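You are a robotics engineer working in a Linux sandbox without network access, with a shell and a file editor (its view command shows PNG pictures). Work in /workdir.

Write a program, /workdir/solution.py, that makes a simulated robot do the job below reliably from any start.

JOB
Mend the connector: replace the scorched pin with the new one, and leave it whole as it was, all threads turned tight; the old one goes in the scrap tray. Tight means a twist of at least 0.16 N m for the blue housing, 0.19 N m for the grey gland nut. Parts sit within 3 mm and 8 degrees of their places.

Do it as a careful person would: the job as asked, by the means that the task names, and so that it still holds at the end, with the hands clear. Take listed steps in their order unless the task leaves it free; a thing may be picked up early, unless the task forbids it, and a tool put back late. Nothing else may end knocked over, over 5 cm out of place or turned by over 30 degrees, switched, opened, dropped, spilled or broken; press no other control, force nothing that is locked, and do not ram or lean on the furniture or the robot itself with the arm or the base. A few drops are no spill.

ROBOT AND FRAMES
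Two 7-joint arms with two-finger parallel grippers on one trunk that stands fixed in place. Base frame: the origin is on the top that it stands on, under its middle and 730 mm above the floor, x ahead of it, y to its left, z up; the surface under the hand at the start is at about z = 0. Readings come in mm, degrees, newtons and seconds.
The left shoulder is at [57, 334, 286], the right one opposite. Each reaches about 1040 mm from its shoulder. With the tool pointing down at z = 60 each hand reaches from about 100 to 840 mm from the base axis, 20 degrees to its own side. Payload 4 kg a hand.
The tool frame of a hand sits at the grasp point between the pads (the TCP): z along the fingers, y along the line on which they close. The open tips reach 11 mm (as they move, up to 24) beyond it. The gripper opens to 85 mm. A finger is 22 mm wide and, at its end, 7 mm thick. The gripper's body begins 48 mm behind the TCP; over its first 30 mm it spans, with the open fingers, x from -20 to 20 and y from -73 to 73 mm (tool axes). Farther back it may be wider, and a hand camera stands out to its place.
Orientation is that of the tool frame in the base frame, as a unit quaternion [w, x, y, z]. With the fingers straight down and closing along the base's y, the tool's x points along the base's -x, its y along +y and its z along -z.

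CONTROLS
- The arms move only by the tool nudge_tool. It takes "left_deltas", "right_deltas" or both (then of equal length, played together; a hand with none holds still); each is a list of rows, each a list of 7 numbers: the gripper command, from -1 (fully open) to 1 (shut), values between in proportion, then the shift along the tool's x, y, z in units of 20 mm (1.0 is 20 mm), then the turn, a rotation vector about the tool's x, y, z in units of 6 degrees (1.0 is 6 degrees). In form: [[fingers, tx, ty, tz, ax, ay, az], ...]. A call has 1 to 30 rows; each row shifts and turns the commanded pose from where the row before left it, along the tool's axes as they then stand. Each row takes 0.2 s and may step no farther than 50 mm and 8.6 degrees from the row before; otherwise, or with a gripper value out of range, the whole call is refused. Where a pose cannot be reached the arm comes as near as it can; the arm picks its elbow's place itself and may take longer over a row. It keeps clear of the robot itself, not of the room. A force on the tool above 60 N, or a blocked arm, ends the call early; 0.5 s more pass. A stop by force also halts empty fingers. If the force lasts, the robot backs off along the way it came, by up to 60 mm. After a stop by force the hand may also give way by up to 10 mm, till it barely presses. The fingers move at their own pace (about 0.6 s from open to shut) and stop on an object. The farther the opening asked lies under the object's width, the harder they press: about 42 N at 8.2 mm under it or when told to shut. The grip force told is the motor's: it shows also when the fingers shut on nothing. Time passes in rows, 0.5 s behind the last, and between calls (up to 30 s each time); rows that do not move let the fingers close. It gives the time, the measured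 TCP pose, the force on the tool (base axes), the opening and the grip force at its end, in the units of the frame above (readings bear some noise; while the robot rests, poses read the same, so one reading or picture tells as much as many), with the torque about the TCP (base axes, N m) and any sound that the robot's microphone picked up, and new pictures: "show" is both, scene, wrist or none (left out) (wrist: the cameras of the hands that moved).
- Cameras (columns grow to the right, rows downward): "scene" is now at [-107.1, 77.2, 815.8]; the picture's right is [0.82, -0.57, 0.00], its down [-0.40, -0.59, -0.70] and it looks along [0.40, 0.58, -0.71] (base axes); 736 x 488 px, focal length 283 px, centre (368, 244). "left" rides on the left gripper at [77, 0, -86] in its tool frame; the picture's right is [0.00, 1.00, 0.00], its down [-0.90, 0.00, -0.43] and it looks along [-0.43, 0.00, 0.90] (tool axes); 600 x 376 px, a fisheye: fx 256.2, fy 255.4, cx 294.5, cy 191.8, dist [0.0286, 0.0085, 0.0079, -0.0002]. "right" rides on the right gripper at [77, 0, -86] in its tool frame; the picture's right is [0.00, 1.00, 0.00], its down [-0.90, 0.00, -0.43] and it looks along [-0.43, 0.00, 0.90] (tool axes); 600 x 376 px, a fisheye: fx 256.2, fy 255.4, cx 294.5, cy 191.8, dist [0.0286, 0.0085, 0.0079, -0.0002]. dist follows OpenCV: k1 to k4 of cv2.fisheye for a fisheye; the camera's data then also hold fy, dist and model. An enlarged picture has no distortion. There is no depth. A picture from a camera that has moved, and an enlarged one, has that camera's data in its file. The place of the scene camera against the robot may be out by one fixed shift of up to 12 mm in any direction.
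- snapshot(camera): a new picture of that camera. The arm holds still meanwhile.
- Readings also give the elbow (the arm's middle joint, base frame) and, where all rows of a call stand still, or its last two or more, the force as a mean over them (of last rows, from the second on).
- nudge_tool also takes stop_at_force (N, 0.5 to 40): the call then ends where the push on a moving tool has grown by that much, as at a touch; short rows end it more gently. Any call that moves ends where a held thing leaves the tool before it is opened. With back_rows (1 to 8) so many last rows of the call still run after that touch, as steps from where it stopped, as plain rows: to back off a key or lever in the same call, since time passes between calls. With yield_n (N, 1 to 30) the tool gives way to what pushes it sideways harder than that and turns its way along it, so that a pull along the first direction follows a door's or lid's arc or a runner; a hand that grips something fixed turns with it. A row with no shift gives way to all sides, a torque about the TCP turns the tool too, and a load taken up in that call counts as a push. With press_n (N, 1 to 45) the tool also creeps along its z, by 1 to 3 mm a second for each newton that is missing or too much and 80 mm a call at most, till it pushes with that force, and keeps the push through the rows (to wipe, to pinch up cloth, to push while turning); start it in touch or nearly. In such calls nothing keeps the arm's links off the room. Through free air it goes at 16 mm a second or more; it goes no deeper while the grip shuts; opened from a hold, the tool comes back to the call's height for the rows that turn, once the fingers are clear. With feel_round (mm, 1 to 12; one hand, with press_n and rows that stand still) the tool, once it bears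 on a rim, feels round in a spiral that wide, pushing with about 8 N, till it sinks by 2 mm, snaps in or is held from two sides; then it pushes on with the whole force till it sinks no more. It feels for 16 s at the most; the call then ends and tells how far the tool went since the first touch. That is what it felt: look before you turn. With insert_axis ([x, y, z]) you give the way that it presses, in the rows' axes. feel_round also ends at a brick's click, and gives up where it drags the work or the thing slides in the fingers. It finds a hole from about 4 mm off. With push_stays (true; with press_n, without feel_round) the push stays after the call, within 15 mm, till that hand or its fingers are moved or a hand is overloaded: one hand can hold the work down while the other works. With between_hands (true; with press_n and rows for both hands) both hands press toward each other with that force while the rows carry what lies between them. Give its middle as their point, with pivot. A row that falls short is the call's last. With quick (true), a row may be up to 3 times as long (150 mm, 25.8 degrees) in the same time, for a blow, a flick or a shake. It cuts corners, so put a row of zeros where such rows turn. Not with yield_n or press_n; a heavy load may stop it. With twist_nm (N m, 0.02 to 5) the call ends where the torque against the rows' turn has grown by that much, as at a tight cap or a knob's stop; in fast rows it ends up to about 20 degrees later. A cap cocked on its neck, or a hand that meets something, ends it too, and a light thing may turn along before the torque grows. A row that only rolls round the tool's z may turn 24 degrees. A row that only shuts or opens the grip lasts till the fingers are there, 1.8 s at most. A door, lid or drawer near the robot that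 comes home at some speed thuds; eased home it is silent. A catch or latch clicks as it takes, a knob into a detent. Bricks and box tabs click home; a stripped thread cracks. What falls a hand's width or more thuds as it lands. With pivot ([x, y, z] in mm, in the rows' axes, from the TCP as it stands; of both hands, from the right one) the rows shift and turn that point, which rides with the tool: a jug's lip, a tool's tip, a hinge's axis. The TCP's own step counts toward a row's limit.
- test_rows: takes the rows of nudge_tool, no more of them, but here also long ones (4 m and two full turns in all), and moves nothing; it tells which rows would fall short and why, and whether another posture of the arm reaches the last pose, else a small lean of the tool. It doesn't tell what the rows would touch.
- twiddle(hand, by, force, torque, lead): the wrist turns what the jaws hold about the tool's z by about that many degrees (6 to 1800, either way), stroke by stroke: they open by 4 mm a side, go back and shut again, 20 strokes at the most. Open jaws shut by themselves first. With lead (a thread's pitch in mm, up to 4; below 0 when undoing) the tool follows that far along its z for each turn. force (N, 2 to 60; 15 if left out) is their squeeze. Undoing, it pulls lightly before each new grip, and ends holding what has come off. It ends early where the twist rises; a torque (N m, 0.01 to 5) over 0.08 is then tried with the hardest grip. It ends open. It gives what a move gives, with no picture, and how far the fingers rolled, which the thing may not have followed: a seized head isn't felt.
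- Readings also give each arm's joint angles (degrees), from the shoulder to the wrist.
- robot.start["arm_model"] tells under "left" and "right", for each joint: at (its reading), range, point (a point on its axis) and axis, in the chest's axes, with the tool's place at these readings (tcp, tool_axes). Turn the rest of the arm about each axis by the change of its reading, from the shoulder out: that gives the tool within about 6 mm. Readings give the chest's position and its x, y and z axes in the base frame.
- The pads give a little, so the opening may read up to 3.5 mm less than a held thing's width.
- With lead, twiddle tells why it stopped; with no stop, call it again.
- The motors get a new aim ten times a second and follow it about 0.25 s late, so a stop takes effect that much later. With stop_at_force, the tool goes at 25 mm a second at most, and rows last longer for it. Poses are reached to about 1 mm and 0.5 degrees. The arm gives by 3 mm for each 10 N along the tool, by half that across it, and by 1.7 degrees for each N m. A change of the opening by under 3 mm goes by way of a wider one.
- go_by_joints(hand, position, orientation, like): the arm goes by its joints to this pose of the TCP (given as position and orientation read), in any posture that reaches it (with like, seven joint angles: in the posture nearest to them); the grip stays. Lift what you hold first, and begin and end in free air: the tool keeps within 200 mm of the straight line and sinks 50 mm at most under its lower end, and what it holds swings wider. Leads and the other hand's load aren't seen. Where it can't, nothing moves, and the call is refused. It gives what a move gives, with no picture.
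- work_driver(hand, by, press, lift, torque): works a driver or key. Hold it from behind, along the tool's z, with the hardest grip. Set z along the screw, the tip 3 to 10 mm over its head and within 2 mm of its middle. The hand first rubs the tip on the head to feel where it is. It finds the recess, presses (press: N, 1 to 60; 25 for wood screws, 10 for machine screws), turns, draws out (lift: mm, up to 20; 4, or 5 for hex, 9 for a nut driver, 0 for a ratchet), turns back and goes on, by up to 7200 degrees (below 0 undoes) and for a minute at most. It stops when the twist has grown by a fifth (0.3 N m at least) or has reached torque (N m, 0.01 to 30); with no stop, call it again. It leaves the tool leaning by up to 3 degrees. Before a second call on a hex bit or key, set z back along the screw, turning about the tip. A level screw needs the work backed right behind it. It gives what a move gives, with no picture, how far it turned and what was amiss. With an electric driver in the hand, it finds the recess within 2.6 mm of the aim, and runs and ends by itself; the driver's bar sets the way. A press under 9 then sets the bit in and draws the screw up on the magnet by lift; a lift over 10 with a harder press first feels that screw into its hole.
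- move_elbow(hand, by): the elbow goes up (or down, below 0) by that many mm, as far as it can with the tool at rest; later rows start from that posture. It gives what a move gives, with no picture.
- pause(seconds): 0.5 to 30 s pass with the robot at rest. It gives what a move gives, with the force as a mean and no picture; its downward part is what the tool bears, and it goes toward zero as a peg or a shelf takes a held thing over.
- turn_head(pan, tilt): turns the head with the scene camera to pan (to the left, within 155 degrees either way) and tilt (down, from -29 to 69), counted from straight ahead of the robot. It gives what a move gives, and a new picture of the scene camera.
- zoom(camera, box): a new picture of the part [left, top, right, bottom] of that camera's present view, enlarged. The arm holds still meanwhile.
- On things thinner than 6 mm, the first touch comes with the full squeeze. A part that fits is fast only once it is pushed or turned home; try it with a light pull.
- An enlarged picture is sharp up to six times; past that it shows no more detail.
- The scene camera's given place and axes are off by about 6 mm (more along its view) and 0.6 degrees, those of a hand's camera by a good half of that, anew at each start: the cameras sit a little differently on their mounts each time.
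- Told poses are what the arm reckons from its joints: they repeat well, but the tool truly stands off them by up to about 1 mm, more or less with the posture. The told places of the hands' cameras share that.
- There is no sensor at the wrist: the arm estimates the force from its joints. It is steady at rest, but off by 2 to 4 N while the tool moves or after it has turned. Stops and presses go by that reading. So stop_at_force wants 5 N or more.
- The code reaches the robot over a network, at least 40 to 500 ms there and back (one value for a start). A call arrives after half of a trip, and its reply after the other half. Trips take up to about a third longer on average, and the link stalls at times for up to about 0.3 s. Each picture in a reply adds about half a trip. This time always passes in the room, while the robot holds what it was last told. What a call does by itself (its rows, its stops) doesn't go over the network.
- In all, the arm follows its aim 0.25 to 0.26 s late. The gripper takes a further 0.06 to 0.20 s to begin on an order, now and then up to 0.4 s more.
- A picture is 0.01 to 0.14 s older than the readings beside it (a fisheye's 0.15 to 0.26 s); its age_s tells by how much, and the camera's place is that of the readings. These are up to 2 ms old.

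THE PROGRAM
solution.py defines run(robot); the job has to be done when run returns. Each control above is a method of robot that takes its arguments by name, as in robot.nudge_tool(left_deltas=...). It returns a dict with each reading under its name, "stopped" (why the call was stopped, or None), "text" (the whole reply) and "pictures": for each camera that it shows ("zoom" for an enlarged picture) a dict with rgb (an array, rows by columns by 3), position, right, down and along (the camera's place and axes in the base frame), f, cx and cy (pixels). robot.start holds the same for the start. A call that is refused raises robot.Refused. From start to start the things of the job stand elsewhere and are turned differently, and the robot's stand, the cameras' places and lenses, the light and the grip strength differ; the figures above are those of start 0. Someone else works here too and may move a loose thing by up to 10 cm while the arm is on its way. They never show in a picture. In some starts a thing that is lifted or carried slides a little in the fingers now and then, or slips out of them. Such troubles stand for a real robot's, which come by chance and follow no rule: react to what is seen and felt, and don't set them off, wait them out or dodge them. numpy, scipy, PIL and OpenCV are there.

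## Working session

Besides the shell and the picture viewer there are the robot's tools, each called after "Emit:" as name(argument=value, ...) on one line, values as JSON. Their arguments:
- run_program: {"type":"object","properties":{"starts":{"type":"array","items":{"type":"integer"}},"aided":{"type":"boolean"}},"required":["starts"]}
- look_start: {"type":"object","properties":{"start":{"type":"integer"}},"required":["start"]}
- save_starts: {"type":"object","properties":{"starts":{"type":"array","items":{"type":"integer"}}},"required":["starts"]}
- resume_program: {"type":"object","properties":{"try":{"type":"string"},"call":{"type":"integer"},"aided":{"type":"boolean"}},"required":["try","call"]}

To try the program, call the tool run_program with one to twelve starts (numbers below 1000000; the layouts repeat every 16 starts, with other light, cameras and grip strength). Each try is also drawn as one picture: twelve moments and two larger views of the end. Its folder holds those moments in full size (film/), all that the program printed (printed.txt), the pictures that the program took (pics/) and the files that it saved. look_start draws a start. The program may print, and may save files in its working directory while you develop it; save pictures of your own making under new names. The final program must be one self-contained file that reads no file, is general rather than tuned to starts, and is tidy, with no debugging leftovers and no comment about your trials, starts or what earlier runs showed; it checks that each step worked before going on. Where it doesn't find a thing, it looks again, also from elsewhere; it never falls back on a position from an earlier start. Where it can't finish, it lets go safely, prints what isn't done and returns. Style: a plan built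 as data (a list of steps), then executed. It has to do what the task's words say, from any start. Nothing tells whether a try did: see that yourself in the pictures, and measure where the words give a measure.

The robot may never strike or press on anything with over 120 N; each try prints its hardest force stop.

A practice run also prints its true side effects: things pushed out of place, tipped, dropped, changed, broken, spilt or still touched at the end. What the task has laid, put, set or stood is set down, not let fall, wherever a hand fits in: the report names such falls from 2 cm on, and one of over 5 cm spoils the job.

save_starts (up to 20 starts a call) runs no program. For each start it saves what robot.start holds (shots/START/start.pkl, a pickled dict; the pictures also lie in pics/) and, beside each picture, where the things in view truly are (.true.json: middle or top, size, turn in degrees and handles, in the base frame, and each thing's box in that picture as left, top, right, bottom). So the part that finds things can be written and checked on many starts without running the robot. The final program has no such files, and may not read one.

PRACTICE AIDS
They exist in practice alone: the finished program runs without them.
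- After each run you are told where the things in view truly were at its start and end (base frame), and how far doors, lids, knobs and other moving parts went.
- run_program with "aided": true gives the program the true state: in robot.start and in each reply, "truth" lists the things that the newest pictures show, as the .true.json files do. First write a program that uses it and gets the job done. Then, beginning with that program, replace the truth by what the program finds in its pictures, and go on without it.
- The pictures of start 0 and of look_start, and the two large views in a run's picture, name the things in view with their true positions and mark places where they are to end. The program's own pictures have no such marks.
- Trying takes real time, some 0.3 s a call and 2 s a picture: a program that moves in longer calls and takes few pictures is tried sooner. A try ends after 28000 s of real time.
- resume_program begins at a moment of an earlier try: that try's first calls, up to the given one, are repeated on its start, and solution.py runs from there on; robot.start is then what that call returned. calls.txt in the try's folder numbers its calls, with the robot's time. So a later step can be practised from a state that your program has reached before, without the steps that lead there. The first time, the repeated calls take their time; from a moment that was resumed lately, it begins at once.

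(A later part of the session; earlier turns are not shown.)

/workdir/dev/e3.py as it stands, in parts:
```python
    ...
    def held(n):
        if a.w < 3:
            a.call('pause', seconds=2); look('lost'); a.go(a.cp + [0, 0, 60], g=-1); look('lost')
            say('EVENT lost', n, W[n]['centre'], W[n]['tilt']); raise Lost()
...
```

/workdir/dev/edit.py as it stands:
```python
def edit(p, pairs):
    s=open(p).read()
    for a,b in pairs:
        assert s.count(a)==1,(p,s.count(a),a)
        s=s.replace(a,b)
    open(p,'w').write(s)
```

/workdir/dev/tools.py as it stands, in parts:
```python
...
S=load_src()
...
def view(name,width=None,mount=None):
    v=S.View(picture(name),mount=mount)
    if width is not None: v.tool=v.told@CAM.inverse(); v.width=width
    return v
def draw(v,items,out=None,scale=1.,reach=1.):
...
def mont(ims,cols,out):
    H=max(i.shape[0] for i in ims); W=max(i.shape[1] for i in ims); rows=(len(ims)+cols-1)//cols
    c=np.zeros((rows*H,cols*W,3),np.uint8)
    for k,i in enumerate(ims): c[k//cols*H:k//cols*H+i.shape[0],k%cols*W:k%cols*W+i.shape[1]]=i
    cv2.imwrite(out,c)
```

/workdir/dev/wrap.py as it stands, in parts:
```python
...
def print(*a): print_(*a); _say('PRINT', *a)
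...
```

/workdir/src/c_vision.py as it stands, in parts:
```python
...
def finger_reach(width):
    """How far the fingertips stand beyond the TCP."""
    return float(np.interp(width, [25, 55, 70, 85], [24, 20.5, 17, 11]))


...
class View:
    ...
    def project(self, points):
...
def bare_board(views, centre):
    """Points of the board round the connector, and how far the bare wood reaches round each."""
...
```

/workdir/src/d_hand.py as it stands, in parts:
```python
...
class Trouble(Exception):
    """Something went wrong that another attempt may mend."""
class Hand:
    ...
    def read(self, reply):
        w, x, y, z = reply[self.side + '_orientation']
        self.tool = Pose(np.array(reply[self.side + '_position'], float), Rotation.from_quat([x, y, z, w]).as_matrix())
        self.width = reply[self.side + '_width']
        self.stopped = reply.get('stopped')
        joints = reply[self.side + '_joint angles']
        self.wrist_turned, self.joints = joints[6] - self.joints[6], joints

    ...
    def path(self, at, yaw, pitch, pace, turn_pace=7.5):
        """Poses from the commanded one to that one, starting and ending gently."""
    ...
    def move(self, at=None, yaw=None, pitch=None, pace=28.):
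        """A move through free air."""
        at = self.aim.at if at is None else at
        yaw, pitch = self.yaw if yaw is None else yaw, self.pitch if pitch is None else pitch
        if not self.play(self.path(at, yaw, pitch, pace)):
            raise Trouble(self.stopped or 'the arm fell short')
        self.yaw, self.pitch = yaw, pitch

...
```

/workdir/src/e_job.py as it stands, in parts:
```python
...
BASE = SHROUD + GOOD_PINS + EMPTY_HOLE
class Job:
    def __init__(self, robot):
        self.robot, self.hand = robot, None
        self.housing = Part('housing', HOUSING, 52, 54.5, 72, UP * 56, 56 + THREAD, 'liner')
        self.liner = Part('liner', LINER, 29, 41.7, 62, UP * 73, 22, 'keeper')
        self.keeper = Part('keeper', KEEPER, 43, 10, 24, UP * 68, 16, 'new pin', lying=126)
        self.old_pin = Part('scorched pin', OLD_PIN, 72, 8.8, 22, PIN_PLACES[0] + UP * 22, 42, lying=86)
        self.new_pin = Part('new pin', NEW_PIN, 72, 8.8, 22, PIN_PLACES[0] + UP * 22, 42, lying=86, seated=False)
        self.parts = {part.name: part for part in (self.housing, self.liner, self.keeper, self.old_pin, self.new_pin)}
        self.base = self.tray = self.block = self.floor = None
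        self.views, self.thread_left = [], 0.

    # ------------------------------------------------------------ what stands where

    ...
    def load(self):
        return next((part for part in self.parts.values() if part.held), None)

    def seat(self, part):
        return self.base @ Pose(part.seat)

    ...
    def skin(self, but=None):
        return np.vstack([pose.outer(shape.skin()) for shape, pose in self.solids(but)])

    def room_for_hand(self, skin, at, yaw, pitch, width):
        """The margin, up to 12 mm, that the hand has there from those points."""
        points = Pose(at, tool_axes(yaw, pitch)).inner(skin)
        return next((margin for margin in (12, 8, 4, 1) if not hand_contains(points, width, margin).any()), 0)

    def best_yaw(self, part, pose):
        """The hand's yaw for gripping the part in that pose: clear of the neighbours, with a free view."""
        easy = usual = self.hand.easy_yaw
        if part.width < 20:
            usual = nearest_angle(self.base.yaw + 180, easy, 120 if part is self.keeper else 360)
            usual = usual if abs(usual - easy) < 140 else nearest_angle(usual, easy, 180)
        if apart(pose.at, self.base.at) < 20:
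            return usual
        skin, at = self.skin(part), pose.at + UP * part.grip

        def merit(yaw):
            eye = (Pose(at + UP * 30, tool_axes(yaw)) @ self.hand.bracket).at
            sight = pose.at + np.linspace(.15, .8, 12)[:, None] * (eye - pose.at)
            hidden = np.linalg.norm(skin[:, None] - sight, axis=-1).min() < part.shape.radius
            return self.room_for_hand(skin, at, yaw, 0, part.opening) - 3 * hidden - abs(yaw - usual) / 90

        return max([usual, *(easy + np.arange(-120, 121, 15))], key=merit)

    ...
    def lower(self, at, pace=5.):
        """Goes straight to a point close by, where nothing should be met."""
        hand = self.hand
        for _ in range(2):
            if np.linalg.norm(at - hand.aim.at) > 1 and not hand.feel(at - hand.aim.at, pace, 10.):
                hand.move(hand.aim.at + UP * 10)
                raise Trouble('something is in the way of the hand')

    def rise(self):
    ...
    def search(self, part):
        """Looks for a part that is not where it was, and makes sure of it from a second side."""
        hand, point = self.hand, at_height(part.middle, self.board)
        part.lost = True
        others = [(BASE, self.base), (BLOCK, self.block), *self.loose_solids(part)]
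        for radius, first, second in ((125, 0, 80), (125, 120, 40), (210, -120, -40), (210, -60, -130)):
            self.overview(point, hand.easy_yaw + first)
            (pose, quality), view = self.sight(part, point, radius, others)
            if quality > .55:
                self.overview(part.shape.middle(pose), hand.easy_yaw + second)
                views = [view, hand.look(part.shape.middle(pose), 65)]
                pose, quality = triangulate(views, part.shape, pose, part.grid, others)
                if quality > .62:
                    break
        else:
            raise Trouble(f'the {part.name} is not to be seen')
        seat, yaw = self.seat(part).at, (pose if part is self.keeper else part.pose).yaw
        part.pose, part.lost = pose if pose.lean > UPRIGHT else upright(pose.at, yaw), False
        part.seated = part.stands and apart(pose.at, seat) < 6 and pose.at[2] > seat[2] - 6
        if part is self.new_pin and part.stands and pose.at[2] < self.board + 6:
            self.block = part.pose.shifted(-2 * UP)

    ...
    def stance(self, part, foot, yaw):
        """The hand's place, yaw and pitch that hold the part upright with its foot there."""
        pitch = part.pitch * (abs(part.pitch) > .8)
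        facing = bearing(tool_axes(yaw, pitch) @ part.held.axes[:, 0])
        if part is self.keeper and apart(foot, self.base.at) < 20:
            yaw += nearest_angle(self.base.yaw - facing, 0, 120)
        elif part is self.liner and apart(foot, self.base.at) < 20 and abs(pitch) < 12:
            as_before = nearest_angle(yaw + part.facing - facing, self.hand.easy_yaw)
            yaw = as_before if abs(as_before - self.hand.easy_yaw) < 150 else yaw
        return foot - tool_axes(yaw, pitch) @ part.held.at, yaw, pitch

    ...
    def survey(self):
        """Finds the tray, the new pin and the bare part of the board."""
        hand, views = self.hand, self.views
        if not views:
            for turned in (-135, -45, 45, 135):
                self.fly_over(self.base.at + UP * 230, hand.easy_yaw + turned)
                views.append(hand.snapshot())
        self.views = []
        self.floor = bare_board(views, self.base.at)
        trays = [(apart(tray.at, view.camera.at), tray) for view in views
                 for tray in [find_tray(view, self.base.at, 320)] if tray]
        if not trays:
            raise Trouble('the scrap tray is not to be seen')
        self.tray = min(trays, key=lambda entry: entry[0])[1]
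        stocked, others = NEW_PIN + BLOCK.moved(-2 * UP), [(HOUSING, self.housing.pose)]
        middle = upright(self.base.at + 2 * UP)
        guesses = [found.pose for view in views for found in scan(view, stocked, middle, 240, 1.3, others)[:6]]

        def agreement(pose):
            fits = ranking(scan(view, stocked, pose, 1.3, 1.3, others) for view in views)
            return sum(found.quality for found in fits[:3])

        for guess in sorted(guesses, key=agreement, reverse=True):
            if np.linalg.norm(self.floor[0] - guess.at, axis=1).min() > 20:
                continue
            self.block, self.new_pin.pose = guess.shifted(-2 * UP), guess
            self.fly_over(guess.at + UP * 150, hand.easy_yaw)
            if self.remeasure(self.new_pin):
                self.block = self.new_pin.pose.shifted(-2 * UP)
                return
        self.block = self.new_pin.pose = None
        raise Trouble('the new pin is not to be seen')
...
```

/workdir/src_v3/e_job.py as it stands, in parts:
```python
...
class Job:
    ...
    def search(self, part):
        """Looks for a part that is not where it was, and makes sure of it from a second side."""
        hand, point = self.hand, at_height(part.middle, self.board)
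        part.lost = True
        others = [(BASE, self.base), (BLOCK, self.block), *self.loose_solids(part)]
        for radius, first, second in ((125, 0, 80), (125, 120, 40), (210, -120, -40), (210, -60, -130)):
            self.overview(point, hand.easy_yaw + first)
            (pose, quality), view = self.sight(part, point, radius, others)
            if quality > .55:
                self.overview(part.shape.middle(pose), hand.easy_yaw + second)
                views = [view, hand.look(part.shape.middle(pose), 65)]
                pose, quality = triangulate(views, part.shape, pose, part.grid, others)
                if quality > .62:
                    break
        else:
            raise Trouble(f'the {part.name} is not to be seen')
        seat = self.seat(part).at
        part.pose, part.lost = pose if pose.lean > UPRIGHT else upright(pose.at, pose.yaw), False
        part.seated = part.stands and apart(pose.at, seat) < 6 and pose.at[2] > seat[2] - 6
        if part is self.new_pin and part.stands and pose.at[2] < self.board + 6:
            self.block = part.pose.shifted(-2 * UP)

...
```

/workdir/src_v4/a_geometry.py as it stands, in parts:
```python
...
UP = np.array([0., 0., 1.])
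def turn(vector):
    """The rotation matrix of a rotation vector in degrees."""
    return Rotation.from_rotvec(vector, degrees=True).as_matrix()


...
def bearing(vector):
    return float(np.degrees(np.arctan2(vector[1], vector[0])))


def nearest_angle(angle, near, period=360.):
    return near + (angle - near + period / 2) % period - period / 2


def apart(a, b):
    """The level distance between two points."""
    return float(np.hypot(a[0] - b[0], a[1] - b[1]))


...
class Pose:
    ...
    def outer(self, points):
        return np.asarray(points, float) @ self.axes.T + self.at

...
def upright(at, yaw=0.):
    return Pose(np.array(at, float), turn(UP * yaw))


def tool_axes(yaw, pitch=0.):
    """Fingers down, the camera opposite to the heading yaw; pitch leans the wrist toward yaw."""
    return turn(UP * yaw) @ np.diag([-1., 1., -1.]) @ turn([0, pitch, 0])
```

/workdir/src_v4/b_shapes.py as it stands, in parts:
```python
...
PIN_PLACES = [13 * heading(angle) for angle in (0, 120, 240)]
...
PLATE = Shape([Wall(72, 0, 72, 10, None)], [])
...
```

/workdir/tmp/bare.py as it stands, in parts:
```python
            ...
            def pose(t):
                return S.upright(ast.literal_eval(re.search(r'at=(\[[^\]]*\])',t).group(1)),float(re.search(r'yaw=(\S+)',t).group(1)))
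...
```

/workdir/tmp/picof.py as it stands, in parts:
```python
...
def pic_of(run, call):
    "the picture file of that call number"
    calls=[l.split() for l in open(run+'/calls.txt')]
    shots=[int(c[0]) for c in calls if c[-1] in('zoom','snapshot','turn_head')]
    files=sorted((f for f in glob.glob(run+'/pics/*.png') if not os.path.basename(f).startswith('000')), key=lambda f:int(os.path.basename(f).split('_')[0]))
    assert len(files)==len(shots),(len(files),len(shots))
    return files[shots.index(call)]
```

```bash
cd /workdir; awk '/STEP set aside the pin keeper/{f=1} /STEP lay the/{f=0} /STEP put back the pin keeper/{f=1} /STEP put back the liner/{exit} f{print}' runs/039_start1/log.txt | cut -c1-190; echo ------; awk '/STEP put back the liner/{f=1} f{print; n++} n>24{exit}' runs/039_start3/log.txt | cut -c1-190
```

```text
STEP set aside the pin keeper
#102 move<fly_over<hover<grasp<take t=208 p=[398.1, 547.2, 139.5] yaw=-105 pit=0.2 f=[-2.0, -0.0, -1.0] w=62.4 j=[-20, 24, 16, -32] 
#103 fingers<hover<grasp<take<park t=209 p=[398.1, 547.2, 139.4] yaw=-105 pit=0.2 f=[-1.0, -1.0, -2.0] w=24.3 j=[-20, 24, 16, -32] 
#104 look<remeasure<hover<grasp<take<park zoom 
      fit BASE x1 q=0.96 at=[399.1, 547.5, 9.7] yaw=74.8 lean=0.0 hand=[1.2, 0.7, 129.5]
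      fit KEEPER x4 q=0.93 at=[398.8, 547.7, 78.0] yaw=75.0 lean=0.0 hand=[1.4, 0.5, 61.3]
#105 move<grasp<take<park t=211 p=[398.1, 547.2, 139.5] yaw=-105 pit=0.2 f=[-1.0, -1.0, -1.0] w=24.3 j=[-20, 24, 16, -32] 
#106 feel<lower<grasp<take<park t=212 p=[398.0, 547.5, 119.9] yaw=-105 pit=0.2 f=[0.0, 1.0, 1.0] w=24.3 j=[-21, 27, 15, -31] 
#107 settle<grasp<take<park t=213 p=[399.2, 547.2, 120.5] yaw=-105 pit=0.2 f=[-0.0, 0.0, 1.0] w=24.3 j=[-21, 27, 15, -31] 
#108 settle<grasp<take<park t=214 p=[398.3, 548.2, 119.8] yaw=-105 pit=0.2 f=[-1.0, 1.0, 0.0] w=24.3 j=[-21, 27, 15, -31] 
#109 settle<grasp<take<park t=215 p=[398.8, 548.1, 120.2] yaw=-105 pit=0.2 f=[-1.0, 0.0, 0.0] w=24.3 j=[-21, 27, 15, -31] 
#110 fingers<close_on<grasp<take<park t=216 p=[398.9, 547.9, 120.4] yaw=-105 pit=0.2 f=[-1.0, 0.0, 0.0] w=9.9 j=[-21, 27, 15, -31] 
#111 feel<take<park t=218 p=[398.4, 547.6, 150.9] yaw=-105 pit=0.2 f=[0.0, 1.0, -1.0] w=9.9 j=[-20, 23, 16, -32] 
#112 look<check_hold<take<park zoom 
      fit KEEPER x1 q=0.96 at=[397.8, 547.5, 109.6] yaw=75.1 lean=0.1 hand=[0.6, -0.8, 41.8]
#113 move<fly_over<put<park t=220 p=[398.7, 547.2, 172.4] yaw=-105 pit=0.2 f=[-0.0, 0.0, 1.0] w=9.9 j=[-19, 21, 17, -33] 
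#114 move<fly_over<put<park t=223 p=[512.7, 552.1, 172.2] yaw=-105 pit=0.2 f=[-1.0, 0.0, 2.0] w=9.9 j=[-16, 33, 16, -40] 
#115 look<check_hold<put<park zoom 
      fit KEEPER x1 q=0.96 at=[512.2, 551.9, 130.3] yaw=74.9 lean=0.0 hand=[0.7, -0.8, 41.8]
#116 move<put<park t=224 p=[512.8, 552.1, 172.2] yaw=-105 pit=0.2 f=[-1.0, 0.0, 2.0] w=9.9 j=[-16, 33, 16, -40] 
#117 feel<put<park t=230 p=[512.8, 552.2, 54.6] yaw=-105 pit=0.2 f=[1.0, 0.0, -1.0] w=9.9 j=[-17, 43, 14, -37] 
#118 feel<put<park t=232 p=[513.8, 552.6, 52.1] yaw=-105 pit=0.2 f=[0.0, 1.0, 0.0] w=9.9 j=[-17, 43, 13, -37] stopped in row 4 (left hand): the force on the tool changed by as much as was as
#119 look<check_hold<put<park zoom 
      fit KEEPER x1 q=0.94 at=[512.8, 552.5, 10.3] yaw=74.9 lean=0.0 hand=[0.7, -0.7, 41.7]
#120 fingers<let_go<_let_go_off<put<park t=233 p=[513.8, 552.6, 52.0] yaw=-105 pit=0.2 f=[0.0, 1.0, -1.0] w=23.7 j=[-17, 43, 13, -37] 
#121 move<let_go<_let_go_off<put<park t=234 p=[512.8, 552.0, 71.9] yaw=-105 pit=0.3 f=[-1.0, -0.0, -0.0] w=23.7 j=[-17, 41, 14, -37] 
#122 look<remeasure<put<park zoom 
      fit KEEPER x4 q=0.96 at=[513.0, 552.4, 10.4] yaw=74.9 lean=0.0 hand=[1.2, -0.1, 61.3]
STEP put back the pin keeper
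#179 move<fly_over<hover<grasp<take t=316 p=[402.2, 557.9, 133.4] yaw=-106 pit=0.1 f=[-1.0, 1.0, -0.0] w=22.5 j=[-19, 26, 20, -28] 
#180 move<fly_over<hover<grasp<take t=318 p=[513.5, 550.9, 133.1] yaw=-107 pit=0.1 f=[-2.0, -0.0, 0.0] w=22.5 j=[-14, 36, 19, -35] 
#181 fingers<hover<grasp<take<install t=319 p=[513.4, 550.9, 133.0] yaw=-107 pit=0.1 f=[-2.0, 0.0, 0.0] w=29.7 j=[-14, 36, 19, -35] 
#182 look<remeasure<hover<grasp<take<install zoom 
      fit KEEPER x4 q=0.94 at=[513.1, 551.6, 10.4] yaw=75.0 lean=0.6 hand=[1.4, -0.7, 122.2]
#183 move<grasp<take<install t=320 p=[513.4, 550.9, 133.0] yaw=-107 pit=0.1 f=[-2.0, 0.0, 1.0] w=23.7 j=[-14, 36, 19, -35] 
#184 feel<lower<grasp<take<install t=324 p=[513.2, 550.4, 53.2] yaw=-107 pit=0.1 f=[2.0, 0.0, 1.0] w=23.7 j=[-15, 43, 17, -33] 
#185 settle<grasp<take<install t=325 p=[513.5, 552.1, 53.1] yaw=-107 pit=0.1 f=[3.0, 0.0, 0.0] w=23.7 j=[-15, 44, 17, -33] 
#186 fingers<close_on<grasp<take<install t=326 p=[513.6, 552.1, 53.0] yaw=-107 pit=0.1 f=[3.0, -0.0, 0.0] w=0.0 j=[-15, 44, 17, -33] 
#187 fingers<close_on<grasp<take<install t=327 p=[513.6, 552.1, 53.0] yaw=-107 pit=0.1 f=[3.0, 0.0, 1.0] w=24.0 j=[-15, 44, 17, -33] 
#188 move<close_on<grasp<take<install t=328 p=[513.6, 551.9, 78.4] yaw=-107 pit=0.1 f=[2.0, -0.0, -0.0] w=24.0 j=[-15, 41, 17, -33] 
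PRINT put back the pin keeper: the fingers did not close on the keeper
#189 feel<recover t=329 p=[513.5, 551.9, 83.8] yaw=-107 pit=0.2 f=[0.0, -0.0, 1.0] w=24.0 j=[-14, 41, 18, -34] 
#190 look<remeasure<hover<grasp<take<install zoom 
      fit KEEPER x4 q=0.06 at=[511.7, 551.2, 10.5] yaw=74.8 lean=0.0 hand=[-0.3, -1.9, 73.3]
#191 feel<rise<overview<search<hover t=336 p=[513.3, 551.5, 223.8] yaw=-107 pit=0.2 f=[-1.0, 1.0, -2.0] w=24.0 j=[-13, 30, 21, -37] 
#192 move<fly_over<overview<search<hover t=338 p=[513.3, 551.0, 223.6] yaw=-139 pit=0.2 f=[-1.0, 1.0, -2.0] w=24.0 j=[-17, 30, 13, -8] 
#193 fingers<overview<search<hover<grasp t=340 p=[513.3, 551.0, 223.6] yaw=-139 pit=0.2 f=[-2.0, 1.0, -2.0] w=85.2 j=[-17, 30, 13, -8] 
#194 look<sight<search<hover<grasp<take zoom 
   SUSPECTS KEEPER 64 [404.0, 546.0, 133.0] L0 w0 | [395.0, 546.0, 127.0] L0 w0 | [402.0, 548.0, 97.0] L0 w0 | [400.0, 541.0, 115.0] L0 w0 | [404.0, 552.0, 115.0] L0 w0 0s
#195 look<sight<search<hover<grasp<take zoom 
      fit KEEPER x2 q=0.31 at=[403.9, 546.5, 120.5] yaw=13.5 lean=2.9 hand=[-84.9, -68.3, 103.1]
#196 look<sight<search<hover<grasp<take zoom 
      fit KEEPER x2 q=0.33 at=[395.2, 544.8, 113.5] yaw=15.1 lean=0.6 hand=[-92.6, -72.6, 110.2]
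#197 look<sight<search<hover<grasp<take zoom 
      fit KEEPER x2 q=0.29 at=[399.0, 547.2, 82.3] yaw=13.8 lean=2.2 hand=[-88.2, -71.9, 141.4]
#198 look<sight<search<hover<grasp<take zoom 
      fit KEEPER x2 q=0.34 at=[400.2, 541.9, 104.0] yaw=93.6 lean=0.5 hand=[-90.7, -67.1, 119.6]
#199 look<sight<search<hover<grasp<take zoom 
      fit KEEPER x2 q=0.33 at=[404.7, 552.6, 101.2] yaw=61.4 lean=0.9 hand=[-80.4, -72.3, 122.5]
   SUSPECTS KEEPER 8 [551.0, 602.0, 23.0] L0 w0 | [542.0, 612.0, 23.0] L0 w0 | [653.0, 571.0, 23.0] L0 w0 | [555.0, 616.0, 23.0] L0 w0 | [413.0, 545.0, 23.0] L0 w0 3s
#200 look<sight<search<hover<grasp<take zoom 
      fit KEEPER x2 q=0.98 at=[551.6, 601.9, 9.9] yaw=76.2 lean=0.6 hand=[63.1, -13.8, 213.9]
#201 move<fly_over<overview<search<hover t=349 p=[551.6, 601.8, 223.3] yaw=-59 pit=0.2 f=[-1.0, 1.0, -1.0] w=85.2 j=[-12, 40, 31, -77] 
#202 look<search<hover<grasp<take<install zoom 
   LOCATE KEEPER q=0.89 mid=[553.0, 603.1, 24.0] lean=0 way=154
#203 move<fly_over<hover<grasp<take t=354 p=[553.1, 602.1, 121.4] yaw=-199 pit=-0.2 f=[-2.0, 0.0, -2.0] w=85.2 j=[-30, 44, -3, 46] 
#204 fingers<hover<grasp<take<install t=356 p=[553.1, 602.1, 121.3] yaw=-199 pit=-0.2 f=[-3.0, -0.0, -2.0] w=24.3 j=[-30, 44, -3, 45] 
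#205 look<remeasure<hover<grasp<take<install zoom 
      fit KEEPER x4 q=0.92 at=[551.6, 603.1, 10.5] yaw=76.1 lean=0.0 hand=[-0.2, -1.4, 110.6]
#206 move<grasp<take<install t=357 p=[551.5, 602.6, 121.8] yaw=-199 pit=-0.2 f=[-1.0, -0.0, -2.0] w=24.3 j=[-30, 43, -3, 46] 
#207 feel<lower<grasp<take<install t=360 p=[551.6, 602.5, 52.6] yaw=-199 pit=-0.2 f=[-2.0, 1.0, 2.0] w=24.3 j=[-30, 49, -3, 45] 
#208 settle<grasp<take<install t=361 p=[552.2, 603.5, 52.8] yaw=-199 pit=-0.2 f=[-0.0, 0.0, 3.0] w=24.3 j=[-30, 49, -3, 45] 
#209 settle<grasp<take<install t=362 p=[550.5, 603.2, 52.6] yaw=-199 pit=-0.2 f=[-1.0, -1.0, 3.0] w=24.3 j=[-30, 49, -3, 45] 
#210 settle<grasp<take<install t=363 p=[551.7, 602.6, 52.5] yaw=-199 pit=-0.2 f=[-1.0, 4.0, 2.0] w=24.3 j=[-30, 49, -3, 45] 
#211 fingers<close_on<grasp<take<install t=364 p=[551.7, 602.9, 53.0] yaw=-199 pit=-0.2 f=[-1.0, 3.0, 0.0] w=9.9 j=[-30, 49, -3, 45] 
#212 feel<take<install t=365 p=[551.4, 602.7, 67.2] yaw=-199 pit=-0.2 f=[-1.0, -2.0, -1.0] w=9.9 j=[-30, 48, -3, 45] 
#213 look<check_hold<take<install zoom 
      fit KEEPER x1 q=0.95 at=[551.3, 602.0, 24.4] yaw=76.1 lean=0.3 hand=[1.6, -0.4, 42.6]
#214 move<fly_over<put<install t=368 p=[551.8, 602.8, 175.5] yaw=-199 pit=-0.2 f=[-0.0, -0.0, -1.0] w=9.9 j=[-31, 40, -3, 46] 
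#215 move<fly_over<put<install t=373 p=[400.0, 545.6, 175.3] yaw=-82 pit=0.2 f=[3.0, -1.0, 0.0] w=9.9 j=[-13, 22, 26, -53] 
#216 look<check_hold<put<install zoom 
      fit KEEPER x1 q=0.95 at=[399.3, 546.1, 132.5] yaw=-166.7 lean=0.0 hand=[1.7, -0.4, 42.6]
      fit BASE x1 q=0.74 at=[399.4, 546.6, 9.7] yaw=73.7 lean=0.0 hand=[1.9, -0.7, 165.3]
#217 move<put<install t=374 p=[399.4, 544.4, 174.9] yaw=-82 pit=0.2 f=[2.0, -1.0, 0.0] w=9.9 j=[-12, 22, 26, -53] 
#218 feel<put<install t=376 p=[400.3, 544.8, 139.2] yaw=-82 pit=0.2 f=[-0.0, -1.0, 1.0] w=9.9 j=[-14, 25, 25, -51] 
#219 feel<put<install t=377 p=[400.5, 544.9, 137.1] yaw=-82 pit=0.2 f=[-1.0, 1.0, 0.0] w=9.9 j=[-14, 26, 25, -51] stopped in row 4 (left hand): the force on the tool changed by as much as wa
#220 look<check_hold<put<install zoom 
      fit KEEPER x1 q=0.96 at=[400.0, 545.8, 94.6] yaw=-166.1 lean=0.0 hand=[1.7, -0.4, 42.5]
#221 move<put<install t=379 p=[400.6, 543.4, 145.6] yaw=-82 pit=0.2 f=[-1.0, 1.0, -2.0] w=9.9 j=[-13, 25, 25, -52] 
#222 look<check_hold<put<install zoom 
      fit KEEPER x1 q=0.95 at=[399.9, 544.4, 103.1] yaw=-166.0 lean=0.0 hand=[1.7, -0.4, 42.6]
      fit BASE x1 q=0.89 at=[398.9, 547.3, 9.7] yaw=73.9 lean=0.0 hand=[4.6, -1.2, 135.9]
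#223 move<put<install t=380 p=[399.8, 544.8, 145.7] yaw=-82 pit=0.2 f=[-0.0, 0.0, -1.0] w=9.9 j=[-13, 25, 25, -52] 
#224 feel<put<install t=381 p=[399.1, 545.5, 140.2] yaw=-82 pit=0.2 f=[-0.0, 2.0, 0.0] w=9.9 j=[-14, 25, 25, -51] 
#225 feel<put<install t=384 p=[399.6, 545.5, 121.1] yaw=-82 pit=0.2 f=[-2.0, -2.0, 2.0] w=9.9 j=[-14, 27, 24, -50] stopped in row 11 (left hand): the force on the tool changed by as much as 
#226 look<check_hold<put<install zoom 
      fit KEEPER x1 q=0.95 at=[398.9, 546.4, 78.4] yaw=-166.2 lean=0.0 hand=[1.6, -0.6, 42.6]
#227 fingers<let_go<_let_go_off<put<install t=385 p=[399.7, 545.4, 121.0] yaw=-82 pit=0.2 f=[-2.0, -2.0, 1.0] w=24.3 j=[-14, 27, 24, -50] 
#228 move<let_go<_let_go_off<put<install t=386 p=[399.6, 545.3, 140.7] yaw=-82 pit=0.2 f=[0.0, -1.0, -0.0] w=24.3 j=[-14, 25, 25, -51] 
#229 look<remeasure<put<install zoom 
      fit BASE x1 q=0.91 at=[399.0, 547.5, 9.7] yaw=73.4 lean=0.0 hand=[2.5, -0.5, 130.9]
      fit KEEPER x4 q=0.94 at=[398.9, 546.4, 78.3] yaw=-165.9 lean=0.5 hand=[1.6, -0.6, 62.4]
------
STEP put back the liner with the cord clamp
#195 move<fly_over<hover<grasp<take t=346 p=[398.4, 546.5, 142.9] yaw=-104 pit=-0.3 f=[-0.0, -2.0, -1.0] w=24.1 j=[-14, 25, 25, -28] 
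#196 move<fly_over<hover<grasp<take t=348 p=[429.2, 657.9, 142.1] yaw=-61 pit=-0.3 f=[-0.0, 1.0, -2.0] w=24.1 j=[-20, 37, 35, -56] 
#197 fingers<hover<grasp<take<install t=349 p=[429.3, 657.8, 142.2] yaw=-61 pit=-0.3 f=[0.0, 1.0, -2.0] w=61.9 j=[-20, 37, 35, -56] 
#198 look<remeasure<hover<grasp<take<install zoom 
      fit LINER x4 q=0.87 at=[430.7, 656.6, 8.8] yaw=43.7 lean=0.2 hand=[-0.5, 1.4, 133.6]
#199 move<grasp<take<install t=351 p=[430.6, 656.8, 142.2] yaw=-61 pit=-0.2 f=[0.0, 1.0, -2.0] w=61.9 j=[-19, 37, 35, -56] 
#200 feel<lower<grasp<take<install t=356 p=[430.4, 656.3, 42.0] yaw=-61 pit=-0.3 f=[0.0, -3.0, 3.0] w=62.6 j=[-23, 46, 30, -51] stopped in row 21 (left hand): the force on the tool changed b
#201 move<lower<grasp<take<install t=357 p=[430.6, 656.1, 51.5] yaw=-61 pit=-0.3 f=[1.0, -1.0, 1.0] w=61.9 j=[-22, 45, 30, -51] 
PRINT put back the liner with the cord clamp: something is in the way of the hand
#202 feel<recover t=360 p=[430.9, 656.8, 87.5] yaw=-61 pit=-0.3 f=[1.0, 1.0, 2.0] w=61.9 j=[-21, 42, 32, -53] 
#203 move<fly_over<hover<grasp<take t=361 p=[430.9, 657.1, 87.6] yaw=-46 pit=-0.0 f=[1.0, 0.0, 2.0] w=61.9 j=[-19, 42, 36, -65] 
#204 look<remeasure<hover<grasp<take<install zoom 
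      fit LINER x4 q=1.00 at=[430.6, 657.3, 8.8] yaw=43.7 lean=0.2 hand=[0.3, -0.5, 78.5]
#205 move<grasp<take<install t=363 p=[430.2, 658.0, 87.5] yaw=-46 pit=-0.0 f=[0.0, 0.0, 2.0] w=61.9 j=[-19, 42, 36, -65] 
#206 feel<lower<grasp<take<install t=365 p=[430.6, 657.8, 37.0] yaw=-46 pit=-0.0 f=[1.0, -1.0, -2.0] w=61.9 j=[-21, 47, 33, -63] 
#207 fingers<close_on<grasp<take<install t=367 p=[430.8, 658.5, 38.6] yaw=-46 pit=-0.0 f=[0.0, -0.0, 1.0] w=41.5 j=[-21, 47, 33, -63] 
#208 feel<take<install t=368 p=[430.2, 658.0, 53.3] yaw=-46 pit=-0.0 f=[0.0, 1.0, 0.0] w=41.5 j=[-20, 45, 34, -64] 
#209 look<check_hold<take<install zoom 
      fit LINER x1 q=0.96 at=[430.5, 657.0, 24.1] yaw=43.6 lean=0.0 hand=[-0.6, -0.3, 29.1]
#210 move<fly_over<put<install t=371 p=[430.2, 657.6, 170.2] yaw=-46 pit=0.0 f=[0.0, 2.0, -2.0] w=41.5 j=[-16, 36, 40, -70] 
#211 move<fly_over<put<install t=374 p=[398.4, 548.0, 170.4] yaw=-46 pit=0.0 f=[0.0, 2.0, 0.0] w=41.5 j=[-1, 25, 42, -79] 
#212 look<check_hold<put<install zoom 
      fit LINER x1 q=0.93 at=[399.0, 546.9, 141.1] yaw=43.7 lean=0.0 hand=[-0.6, -0.3, 29.2]
      fit BASE x1 q=0.76 at=[399.3, 546.8, 9.6] yaw=73.7 lean=0.0 hand=[-1.0, -0.8, 160.7]
```

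```bash
cd /workdir && grep -n "remeasure<put<park" -A1 runs/039_start3/log.txt | grep fit; awk '/STEP set aside the liner/{f=1} /STEP tell/{exit} f{print}' runs/039_start3/log.txt | cut -c1-170 | tail -14; python3 - <<'EOF'
import sys; sys.path[:0]=['/workdir/dev','/workdir/tmp']
from tools import *; from picof import pic_of
ims=[cv2.resize(cv2.imread(pic_of('/workdir/runs/039_start3',c)),(560,560)) for c in (198,204)]
mont(ims,2,'/workdir/tmp/m.png')
EOF
```

```text
92-      fit HOUSING x4 q=0.97 at=[516.4, 633.9, 9.0] yaw=130.2 lean=0.2 hand=[-1.0, -0.2, 114.8]
123-      fit LINER x4 q=0.94 at=[429.6, 657.5, 8.8] yaw=43.7 lean=0.1 hand=[1.2, -0.2, 76.0]
156-      fit KEEPER x4 q=0.97 at=[510.4, 546.4, 10.0] yaw=75.3 lean=0.0 hand=[0.9, -0.3, 62.1]
#91 move<fly_over<put<park t=188 p=[397.9, 547.8, 170.3] yaw=-136 pit=-0.1 f=[-0.0, -1.0, -0.0] w=41.5 j=[-20, 22, 16, -2] 
#92 move<fly_over<put<park t=191 p=[428.4, 658.0, 170.2] yaw=-136 pit=-0.2 f=[1.0, -2.0, -0.0] w=41.5 j=[-31, 32, 16, 7] 
#93 look<check_hold<put<park zoom 
      fit LINER x1 q=0.93 at=[429.1, 658.4, 141.6] yaw=43.7 lean=0.0 hand=[1.3, -0.4, 28.5]
#94 move<put<park t=192 p=[428.5, 657.8, 170.3] yaw=-136 pit=-0.1 f=[1.0, -2.0, -0.0] w=41.5 j=[-31, 32, 16, 7] 
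#95 feel<put<park t=198 p=[428.7, 657.3, 52.9] yaw=-136 pit=-0.2 f=[-2.0, 2.0, -0.0] w=41.5 j=[-33, 42, 13, 10] 
#96 feel<put<park t=200 p=[428.7, 657.0, 40.8] yaw=-136 pit=-0.2 f=[1.0, -0.0, -1.0] w=41.5 j=[-33, 43, 13, 10] 
#97 feel<put<park t=201 p=[429.1, 657.2, 38.2] yaw=-136 pit=-0.1 f=[0.0, -1.0, 1.0] w=41.5 j=[-33, 44, 13, 10] stopped in row 4 (left hand): the force on the tool changed
#98 look<check_hold<put<park zoom 
      fit LINER x1 q=0.95 at=[429.7, 657.5, 9.4] yaw=43.7 lean=0.0 hand=[1.3, -0.4, 28.4]
#99 fingers<let_go<_let_go_off<put<park t=203 p=[429.2, 657.2, 38.1] yaw=-136 pit=-0.1 f=[0.0, -1.0, 1.0] w=62.6 j=[-33, 44, 13, 10] 
#100 move<let_go<_let_go_off<put<park t=205 p=[428.8, 657.4, 85.2] yaw=-136 pit=-0.1 f=[-0.0, 1.0, 1.0] w=62.6 j=[-32, 39, 14, 9] 
#101 look<remeasure<put<park zoom 
      fit LINER x4 q=0.94 at=[429.6, 657.5, 8.8] yaw=43.7 lean=0.1 hand=[1.2, -0.2, 76.0]
```

View /workdir/tmp/m.png

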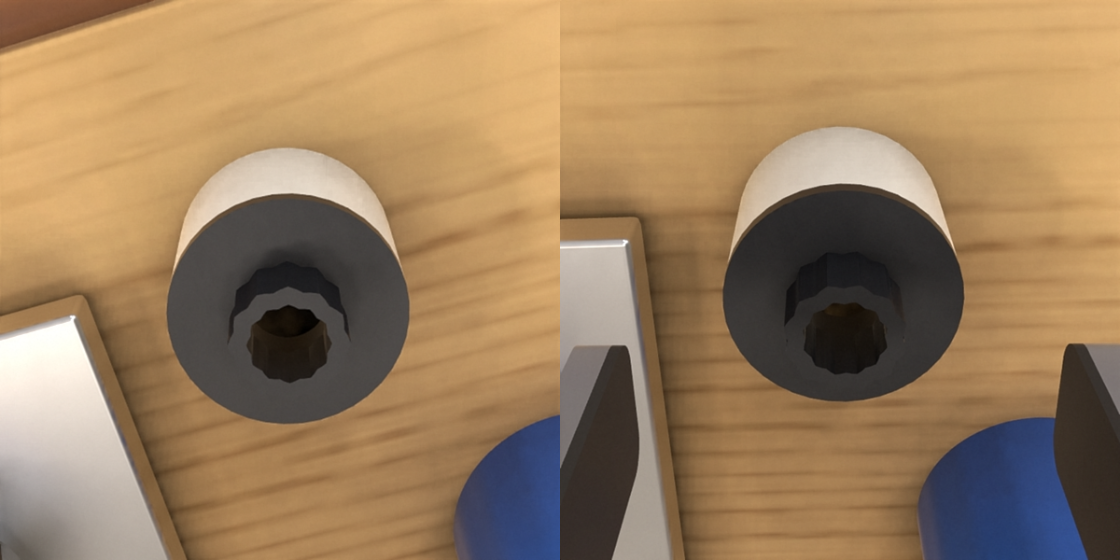

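```bash
cd /workdir && python3 - <<'EOF'
import json,glob
seen=set()
for f in sorted(glob.glob('shots/*/pics/*.true.json')):
    t=json.load(open(f)); t=t if isinstance(t,list) else t.get('things',t)
    for x in t:
        if any(k in x['name'] for k in('steel','work board','scrap')) and (x['name'],str(x.get('size'))) not in seen:
            seen.add((x['name'],str(x.get('size')))); print(x)
EOF
for d in runs/03[4-9]*; do grep "remeasure<put<park" -A1 $d/log.txt | grep -o "fit [A-Z]* .*at=\[[^]]*\]" | sed 's/x[0-9]* q=[0-9.]* at=//; s/fit //' | head -3 | tr '\n' ' '; echo; done | sort | uniq | head -40
```

```text
{'name': 'scrap', 'top': [251.0, 541.0, 14.0], 'size': [104.0, 74.0], 'yaw': -135.0}
{'name': 'scrap tray', 'centre': [251.0, 541.0, 21.0], 'size': [110.0, 80.0, 22.0], 'yaw': -135.0, 'tilt': 0, 'foot_top_z': [10.0, 32.0], 'box': [193, 138, 266, 210]}
{'name': 'steel holder', 'centre': [400.0, 548.0, 28.0], 'size': [120.0, 120.0, 36.0], 'yaw': -135.0, 'tilt': 0, 'foot_top_z': [10.0, 46.0], 'box': [279, 90, 378, 186]}
{'name': 'repair work board', 'centre': [400.0, 548.0, 20.0], 'size': [540.0, 214.0, 40.0], 'yaw': -135.0, 'tilt': 0, 'foot_top_z': [0.0, 40.0], 'box': [171, -8, 445, 254]}
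HOUSING [481.4, 664.9, 10.4] LINER [505.2, 581.5, 10.2] KEEPER [567.1, 635.8, 11.0] 
HOUSING [484.1, 668.7, 9.0] LINER [511.5, 584.1, 8.3] KEEPER [574.1, 638.3, 9.2] 
HOUSING [484.3, 665.8, 8.9] LINER [507.2, 579.8, 8.4] KEEPER [571.5, 630.4, 9.6] 
HOUSING [485.4, 669.3, 9.4] LINER [509.4, 582.1, 9.4] KEEPER [404.2, 662.9, 10.6] 
HOUSING [488.4, 666.3, 9.6] LINER [510.3, 578.3, 8.9] KEEPER [401.9, 662.4, 9.9] 
HOUSING [490.4, 649.7, 9.3] LINER [514.5, 567.3, 8.9] KEEPER [403.4, 665.7, 10.1] 
HOUSING [491.1, 669.0, 11.3] LINER [509.1, 580.4, 10.4] KEEPER [401.8, 661.7, 11.2] 
HOUSING [493.0, 672.5, 9.0] LINER [505.7, 585.8, 9.0] KEEPER [369.7, 665.0, 10.2] 
HOUSING [494.5, 660.3, 9.4] LINER [513.1, 573.2, 8.9] KEEPER [404.2, 662.8, 10.1] 
HOUSING [498.2, 669.0, 9.5] LINER [513.3, 582.7, 9.2] KEEPER [411.8, 665.7, 9.8] 
HOUSING [499.8, 651.6, 10.6] LINER [517.2, 568.3, 10.2] KEEPER [415.5, 666.9, 11.4] 
HOUSING [500.2, 643.5, 9.0] LINER [414.6, 664.4, 8.8] KEEPER [512.9, 555.9, 10.0] 
HOUSING [501.6, 648.6, 10.2] LINER [414.7, 664.1, 10.0] KEEPER [517.2, 561.0, 11.0] 
HOUSING [502.2, 655.4, 9.0] LINER [518.3, 570.6, 8.9] KEEPER [414.9, 666.6, 10.2] 
HOUSING [502.7, 639.4, 9.4] LINER [417.9, 664.0, 9.2] KEEPER [513.0, 552.4, 10.4] 
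HOUSING [506.1, 723.1, 9.7] LINER [418.7, 738.4, 8.7] KEEPER [515.2, 635.7, 9.3] 
HOUSING [507.7, 653.3, 9.0] LINER [419.5, 664.3, 8.6] KEEPER [516.4, 565.6, 9.9] 
HOUSING [508.0, 642.7, 8.6] LINER [423.5, 668.0, 8.5] KEEPER [514.0, 558.7, 9.8] 
HOUSING [509.2, 646.8, 8.4] LINER [421.6, 664.5, 8.0] KEEPER [512.1, 559.2, 9.0] 
HOUSING [509.8, 657.6, 8.5] LINER [419.7, 670.7, 8.8] KEEPER [516.9, 571.4, 10.3] 
HOUSING [511.4, 709.6, 8.9] LINER [425.4, 730.5, 8.9] KEEPER [511.8, 619.6, 10.0] 
HOUSING [511.8, 657.8, 9.1] LINER [421.8, 666.4, 9.0] KEEPER [516.2, 571.4, 10.2] 
HOUSING [512.5, 710.4, 8.9] LINER [425.6, 731.2, 8.7] KEEPER [510.4, 620.5, 9.6] 
HOUSING [512.7, 659.2, 9.1] LINER [421.1, 666.6, 9.4] KEEPER [515.7, 574.4, 10.4] 
HOUSING [513.3, 646.1, 9.6] LINER [426.0, 667.0, 8.9] KEEPER [516.9, 558.5, 10.2] 
HOUSING [514.9, 635.8, 9.1] LINER [427.7, 660.3, 8.6] KEEPER [510.5, 549.1, 9.7] 
HOUSING [515.1, 635.9, 8.3] LINER [427.7, 661.0, 8.2] KEEPER [511.5, 549.4, 9.0] 
HOUSING [515.3, 716.4, 8.9] LINER [425.8, 734.4, 8.4] KEEPER [513.0, 630.0, 9.1] 
HOUSING [515.6, 642.2, 8.4] LINER [428.8, 660.1, 8.4] KEEPER [512.2, 554.9, 9.3] 
HOUSING [516.4, 633.9, 9.0] LINER [429.6, 657.5, 8.8] KEEPER [510.4, 546.4, 10.0] 
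HOUSING [520.7, 701.4, 11.0] LINER [544.2, 614.6, 10.1] KEEPER [431.1, 696.0, 11.2] 
HOUSING [545.7, 675.0, 8.6] LINER [458.1, 697.9, 8.8] KEEPER [548.5, 587.5, 9.7] 
```

```bash
cd /workdir && python3 - <<'EOF'
import sys; sys.path.insert(0,'dev')
from edit import edit
edit('src/e_job.py',[
("""        self.views, self.thread_left = [], 0.
""","""        self.views, self.thread_left = [], 0.
        self.snags = np.zeros((0, 3))   # points that the fingers keep off: edges on the board, and what they have met
"""),
("""        skin, at = self.skin(part), pose.at + UP * part.grip

        def merit(yaw):
            eye = (Pose(at + UP * 30, tool_axes(yaw)) @ self.hand.bracket).at
            sight = pose.at + np.linspace(.15, .8, 12)[:, None] * (eye - pose.at)
            hidden = np.linalg.norm(skin[:, None] - sight, axis=-1).min() < part.shape.radius
            return self.room_for_hand(skin, at, yaw, 0, part.opening) - 3 * hidden - abs(yaw - usual) / 90
""","""        skin, at = self.skin(part), pose.at + UP * part.grip

        def merit(yaw):
            eye = (Pose(at + UP * 30, tool_axes(yaw)) @ self.hand.bracket).at
            sight = pose.at + np.linspace(.15, .8, 12)[:, None] * (eye - pose.at)
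            hidden = np.linalg.norm(skin[:, None] - sight, axis=-1).min() < part.shape.radius
            room = self.room_for_hand(np.vstack([skin, self.snags]), at, yaw, 0, part.opening)
            return room - 3 * hidden - abs(yaw - usual) / 90
"""),
("""                hand.move(hand.aim.at + UP * 10)
                raise Trouble('something is in the way of the hand')
""","""                tips = [[0, side * (hand.width / 2 + 4), finger_reach(hand.width) - 2] for side in (-1, 1)]
                self.snags = np.vstack([self.snags, hand.tool.outer(tips)])
                hand.move(hand.aim.at + UP * 10)
                raise Trouble('something is in the way of the hand')
"""),
("""        self.floor = bare_board(views, self.base.at)
""","""        self.floor = points, room = bare_board(views, self.base.at)
        self.snags = points[room < 4] + UP * PLATE.height
"""),
("np.linalg.norm(self.floor[0] - guess.at, axis=1).min() > 20","np.linalg.norm(points - guess.at, axis=1).min() > 20"),
("""        seat, yaw = self.seat(part).at, (pose if part is self.keeper else part.pose).yaw
""","""        seat = self.seat(part).at
        yaw = nearest_angle(pose.yaw, part.pose.yaw, 120) if part is self.keeper else part.pose.yaw
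"""),
("""        facing = bearing(tool_axes(yaw, pitch) @ part.held.axes[:, 0])
        if part is self.keeper and apart(foot, self.base.at) < 20:
            yaw += nearest_angle(self.base.yaw - facing, 0, 120)
        elif part is self.liner and apart(foot, self.base.at) < 20 and abs(pitch) < 12:
            as_before = nearest_angle(yaw + part.facing - facing, self.hand.easy_yaw)
            yaw = as_before if abs(as_before - self.hand.easy_yaw) < 150 else yaw
""","""        if part.name in ('keeper', 'liner') and apart(foot, self.base.at) < 20:
            facing = bearing(tool_axes(yaw, pitch) @ part.held.axes[:, 0])
            to_turn = (self.base.yaw if part is self.keeper else part.facing) - facing
            as_before = nearest_angle(yaw + to_turn, self.hand.easy_yaw)
            if abs(as_before - self.hand.easy_yaw) < 160 and abs(pitch) < 12:
                yaw = as_before
            elif part is self.keeper:
                yaw += nearest_angle(to_turn, 0, 120)
"""),
("""        \"\"\"The hand's place, yaw and pitch that hold the part upright with its foot there.\"\"\"
""","""        \"\"\"The hand's place, yaw and pitch that stand the part there; in the connector, turned as it was.\"\"\"
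"""),
])
EOF
python3 - <<'EOF'
import json
m=json.load(open('/workdir/start0/pics/000_left.json')); print(m.keys())
import pickle; s=pickle.load(open('/workdir/shots/0/start.pkl','rb')); print([j['range'] for j in s['arm_model']['left']['joints']] if 'joints' in s['arm_model']['left'] else s['arm_model']['left'])
EOF
```

```text
dict_keys(['position', 'right', 'down', 'along', 'f', 'cx', 'cy', 'fy', 'dist', 'model', 'age_s'])
{'at': [-39.83, 5.18, 36.19, 94.6, -3.08, 81.08, -103.8], 'range': [[-175.0, 175.0], [-126.0, 126.0], [-175.0, 175.0], [2.0, 145.0], [-175.0, 175.0], [-117.0, 117.0], [-175.0, 175.0]], 'point': [[60.0, 330.0, -128.3], [56.6, 334.1, 0.0], [67.1, 351.2, 209.6], [87.8, 361.8, 418.7], [142.5, 560.5, 386.6], [167.3, 662.2, 370.5], [167.6, 662.5, 203.0]], 'axis': [[0.0, 0.0, -1.0], [-0.6405, 0.768, 0.0], [0.0693, 0.0578, 0.9959], [-0.9685, 0.2431, 0.0533], [0.2327, 0.9605, -0.1525], [-0.9719, 0.2355, 0.0002], [0.0004, 0.0025, -1.0]], 'slides': [False, False, False, False, False, False, False], 'tcp': [167.6, 662.9, 61.0], 'tool_axes': [[-1.0, -0.0032, -0.0004], [-0.0032, 1.0, 0.0025], [0.0004, 0.0025, -1.0]]}
```

```bash
cd /workdir && sed -i 's/self.hand.easy_yaw) < 160 and/self.hand.easy_yaw) < 150 and/' src/e_job.py && cat > dev/retry.py <<'EOF'
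import sys,re,ast,glob,numpy as np,collections
for pat in sys.argv[1:]:
    N=collections.defaultdict(list); Q=collections.defaultdict(list); E=collections.defaultdict(list)
    for run in sorted(glob.glob('/workdir/runs/%s_*'%pat)):
        try: L=open(run+'/log.txt').read().split('\n')
        except: continue
        at=lambda t: np.array(ast.literal_eval(re.search(r'at=(\[[^\]]*\])',t).group(1)))
        n=0; first=None
        for i,l in enumerate(L):
            if l.startswith(('STEP','PRINT')): n=0
            if re.match(r'#\d+ look<check_hold<put<install',l) and 'fit BASE' in L[i+2]:
                name=L[i+1].split()[1]; n+=1
                if n==1: Q[name].append(float(re.search(r'q=(\S+)',L[i+2]).group(1))); first=at(L[i+2])
            if re.match(r'#\d+ look<remeasure<put<install',l) and n:
                N[name].append(n); n=0
                E[name].append(np.hypot(*(at(L[i+1])-first)[:2]))
    for k in N: print(pat,k,len(N[k]),'retries',sum(x>1 for x in N[k]),'q',np.round(np.percentile(Q[k],[0,10,50]),2),'base shift',np.round(np.percentile(E[k],[50,90,100]),1))
EOF
python3 dev/retry.py '03[0-5]' '03[6-9]'
```

```text
03[0-5] NEW_PIN 23 retries 1 q [0.81 0.83 0.88] base shift [0.4 0.5 0.7]
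03[0-5] KEEPER 25 retries 2 q [0.77 0.81 0.91] base shift [0.2 0.5 0.8]
03[0-5] LINER 25 retries 3 q [0.73 0.79 0.86] base shift [0.2 0.6 0.7]
03[0-5] HOUSING 24 retries 1 q [0.61 0.68 0.78] base shift [0.3 0.5 0.6]
03[6-9] NEW_PIN 19 retries 1 q [0.81 0.84 0.9 ] base shift [0.4 0.8 0.9]
03[6-9] KEEPER 19 retries 2 q [0.71 0.71 0.77] base shift [0.3 0.6 1. ]
03[6-9] LINER 22 retries 0 q [0.76 0.79 0.81] base shift [0.3 0.4 0.6]
03[6-9] HOUSING 17 retries 1 q [0.73 0.77 0.81] base shift [0.5 2.3 4.4]
```

```bash
cd /workdir && cat > tmp/kb.py <<'EOF'
import sys,re,ast; sys.path[:0]=['/workdir/dev','/workdir/tmp']
from tools import *; from picof import pic_of
ims=[]
for run in sorted(glob.glob('/workdir/runs/03[7-9]_*')):
    L=open(run+'/log.txt').read().split('\n'); step=''
    for i,l in enumerate(L):
        if 'CAL' in l:
            a=[ast.literal_eval(x) for x in re.findall(r'\[[^\]]*\]',l)]; mount=S.Pose(np.array(a[0]),S.turn(a[1]))
        m=re.match(r'#(\d+) look<check_hold<put<install',l)
        if m and 'fit BASE' in L[i+2] and 'KEEPER' in L[i+1] and float(re.search(r'q=(\S+)',L[i+2]).group(1))<.75 and len(ims)<3:
            def pose(t):
                return S.upright(ast.literal_eval(re.search(r'at=(\[[^\]]*\])',t).group(1)),float(re.search(r'yaw=(\S+)',t).group(1)))
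            held,base=pose(L[i+1]),pose(L[i+2]); print(run,L[i+2])
            v=view(pic_of(run,int(m.group(1))),10,mount)
            im=draw(v,[(S.BASE,base,[(S.KEEPER,held),(S.NEW_PIN,base@S.Pose(S.PIN_PLACES[0]+S.UP*22))])],scale=2)
            c=v.project(base.at+S.UP*64)*2; x,y=int(c[0]),int(c[1]); ims.append(im[max(y-230,0):y+230,max(x-230,0):x+230])
mont(ims,3,'/workdir/tmp/m.png')
EOF
python3 tmp/kb.py
```

```text
/workdir/runs/037_start9       fit BASE x1 q=0.72 at=[400.4, 546.9, 9.8] yaw=73.8 lean=0.0 hand=[4.0, -0.3, 165.8]
/workdir/runs/038_start1       fit BASE x1 q=0.71 at=[399.4, 547.1, 9.5] yaw=72.8 lean=0.0 hand=[1.6, -0.4, 172.0]
/workdir/runs/038_start13       fit BASE x1 q=0.73 at=[400.2, 548.0, 10.3] yaw=74.7 lean=0.0 hand=[-3.5, 1.4, 169.2]
```

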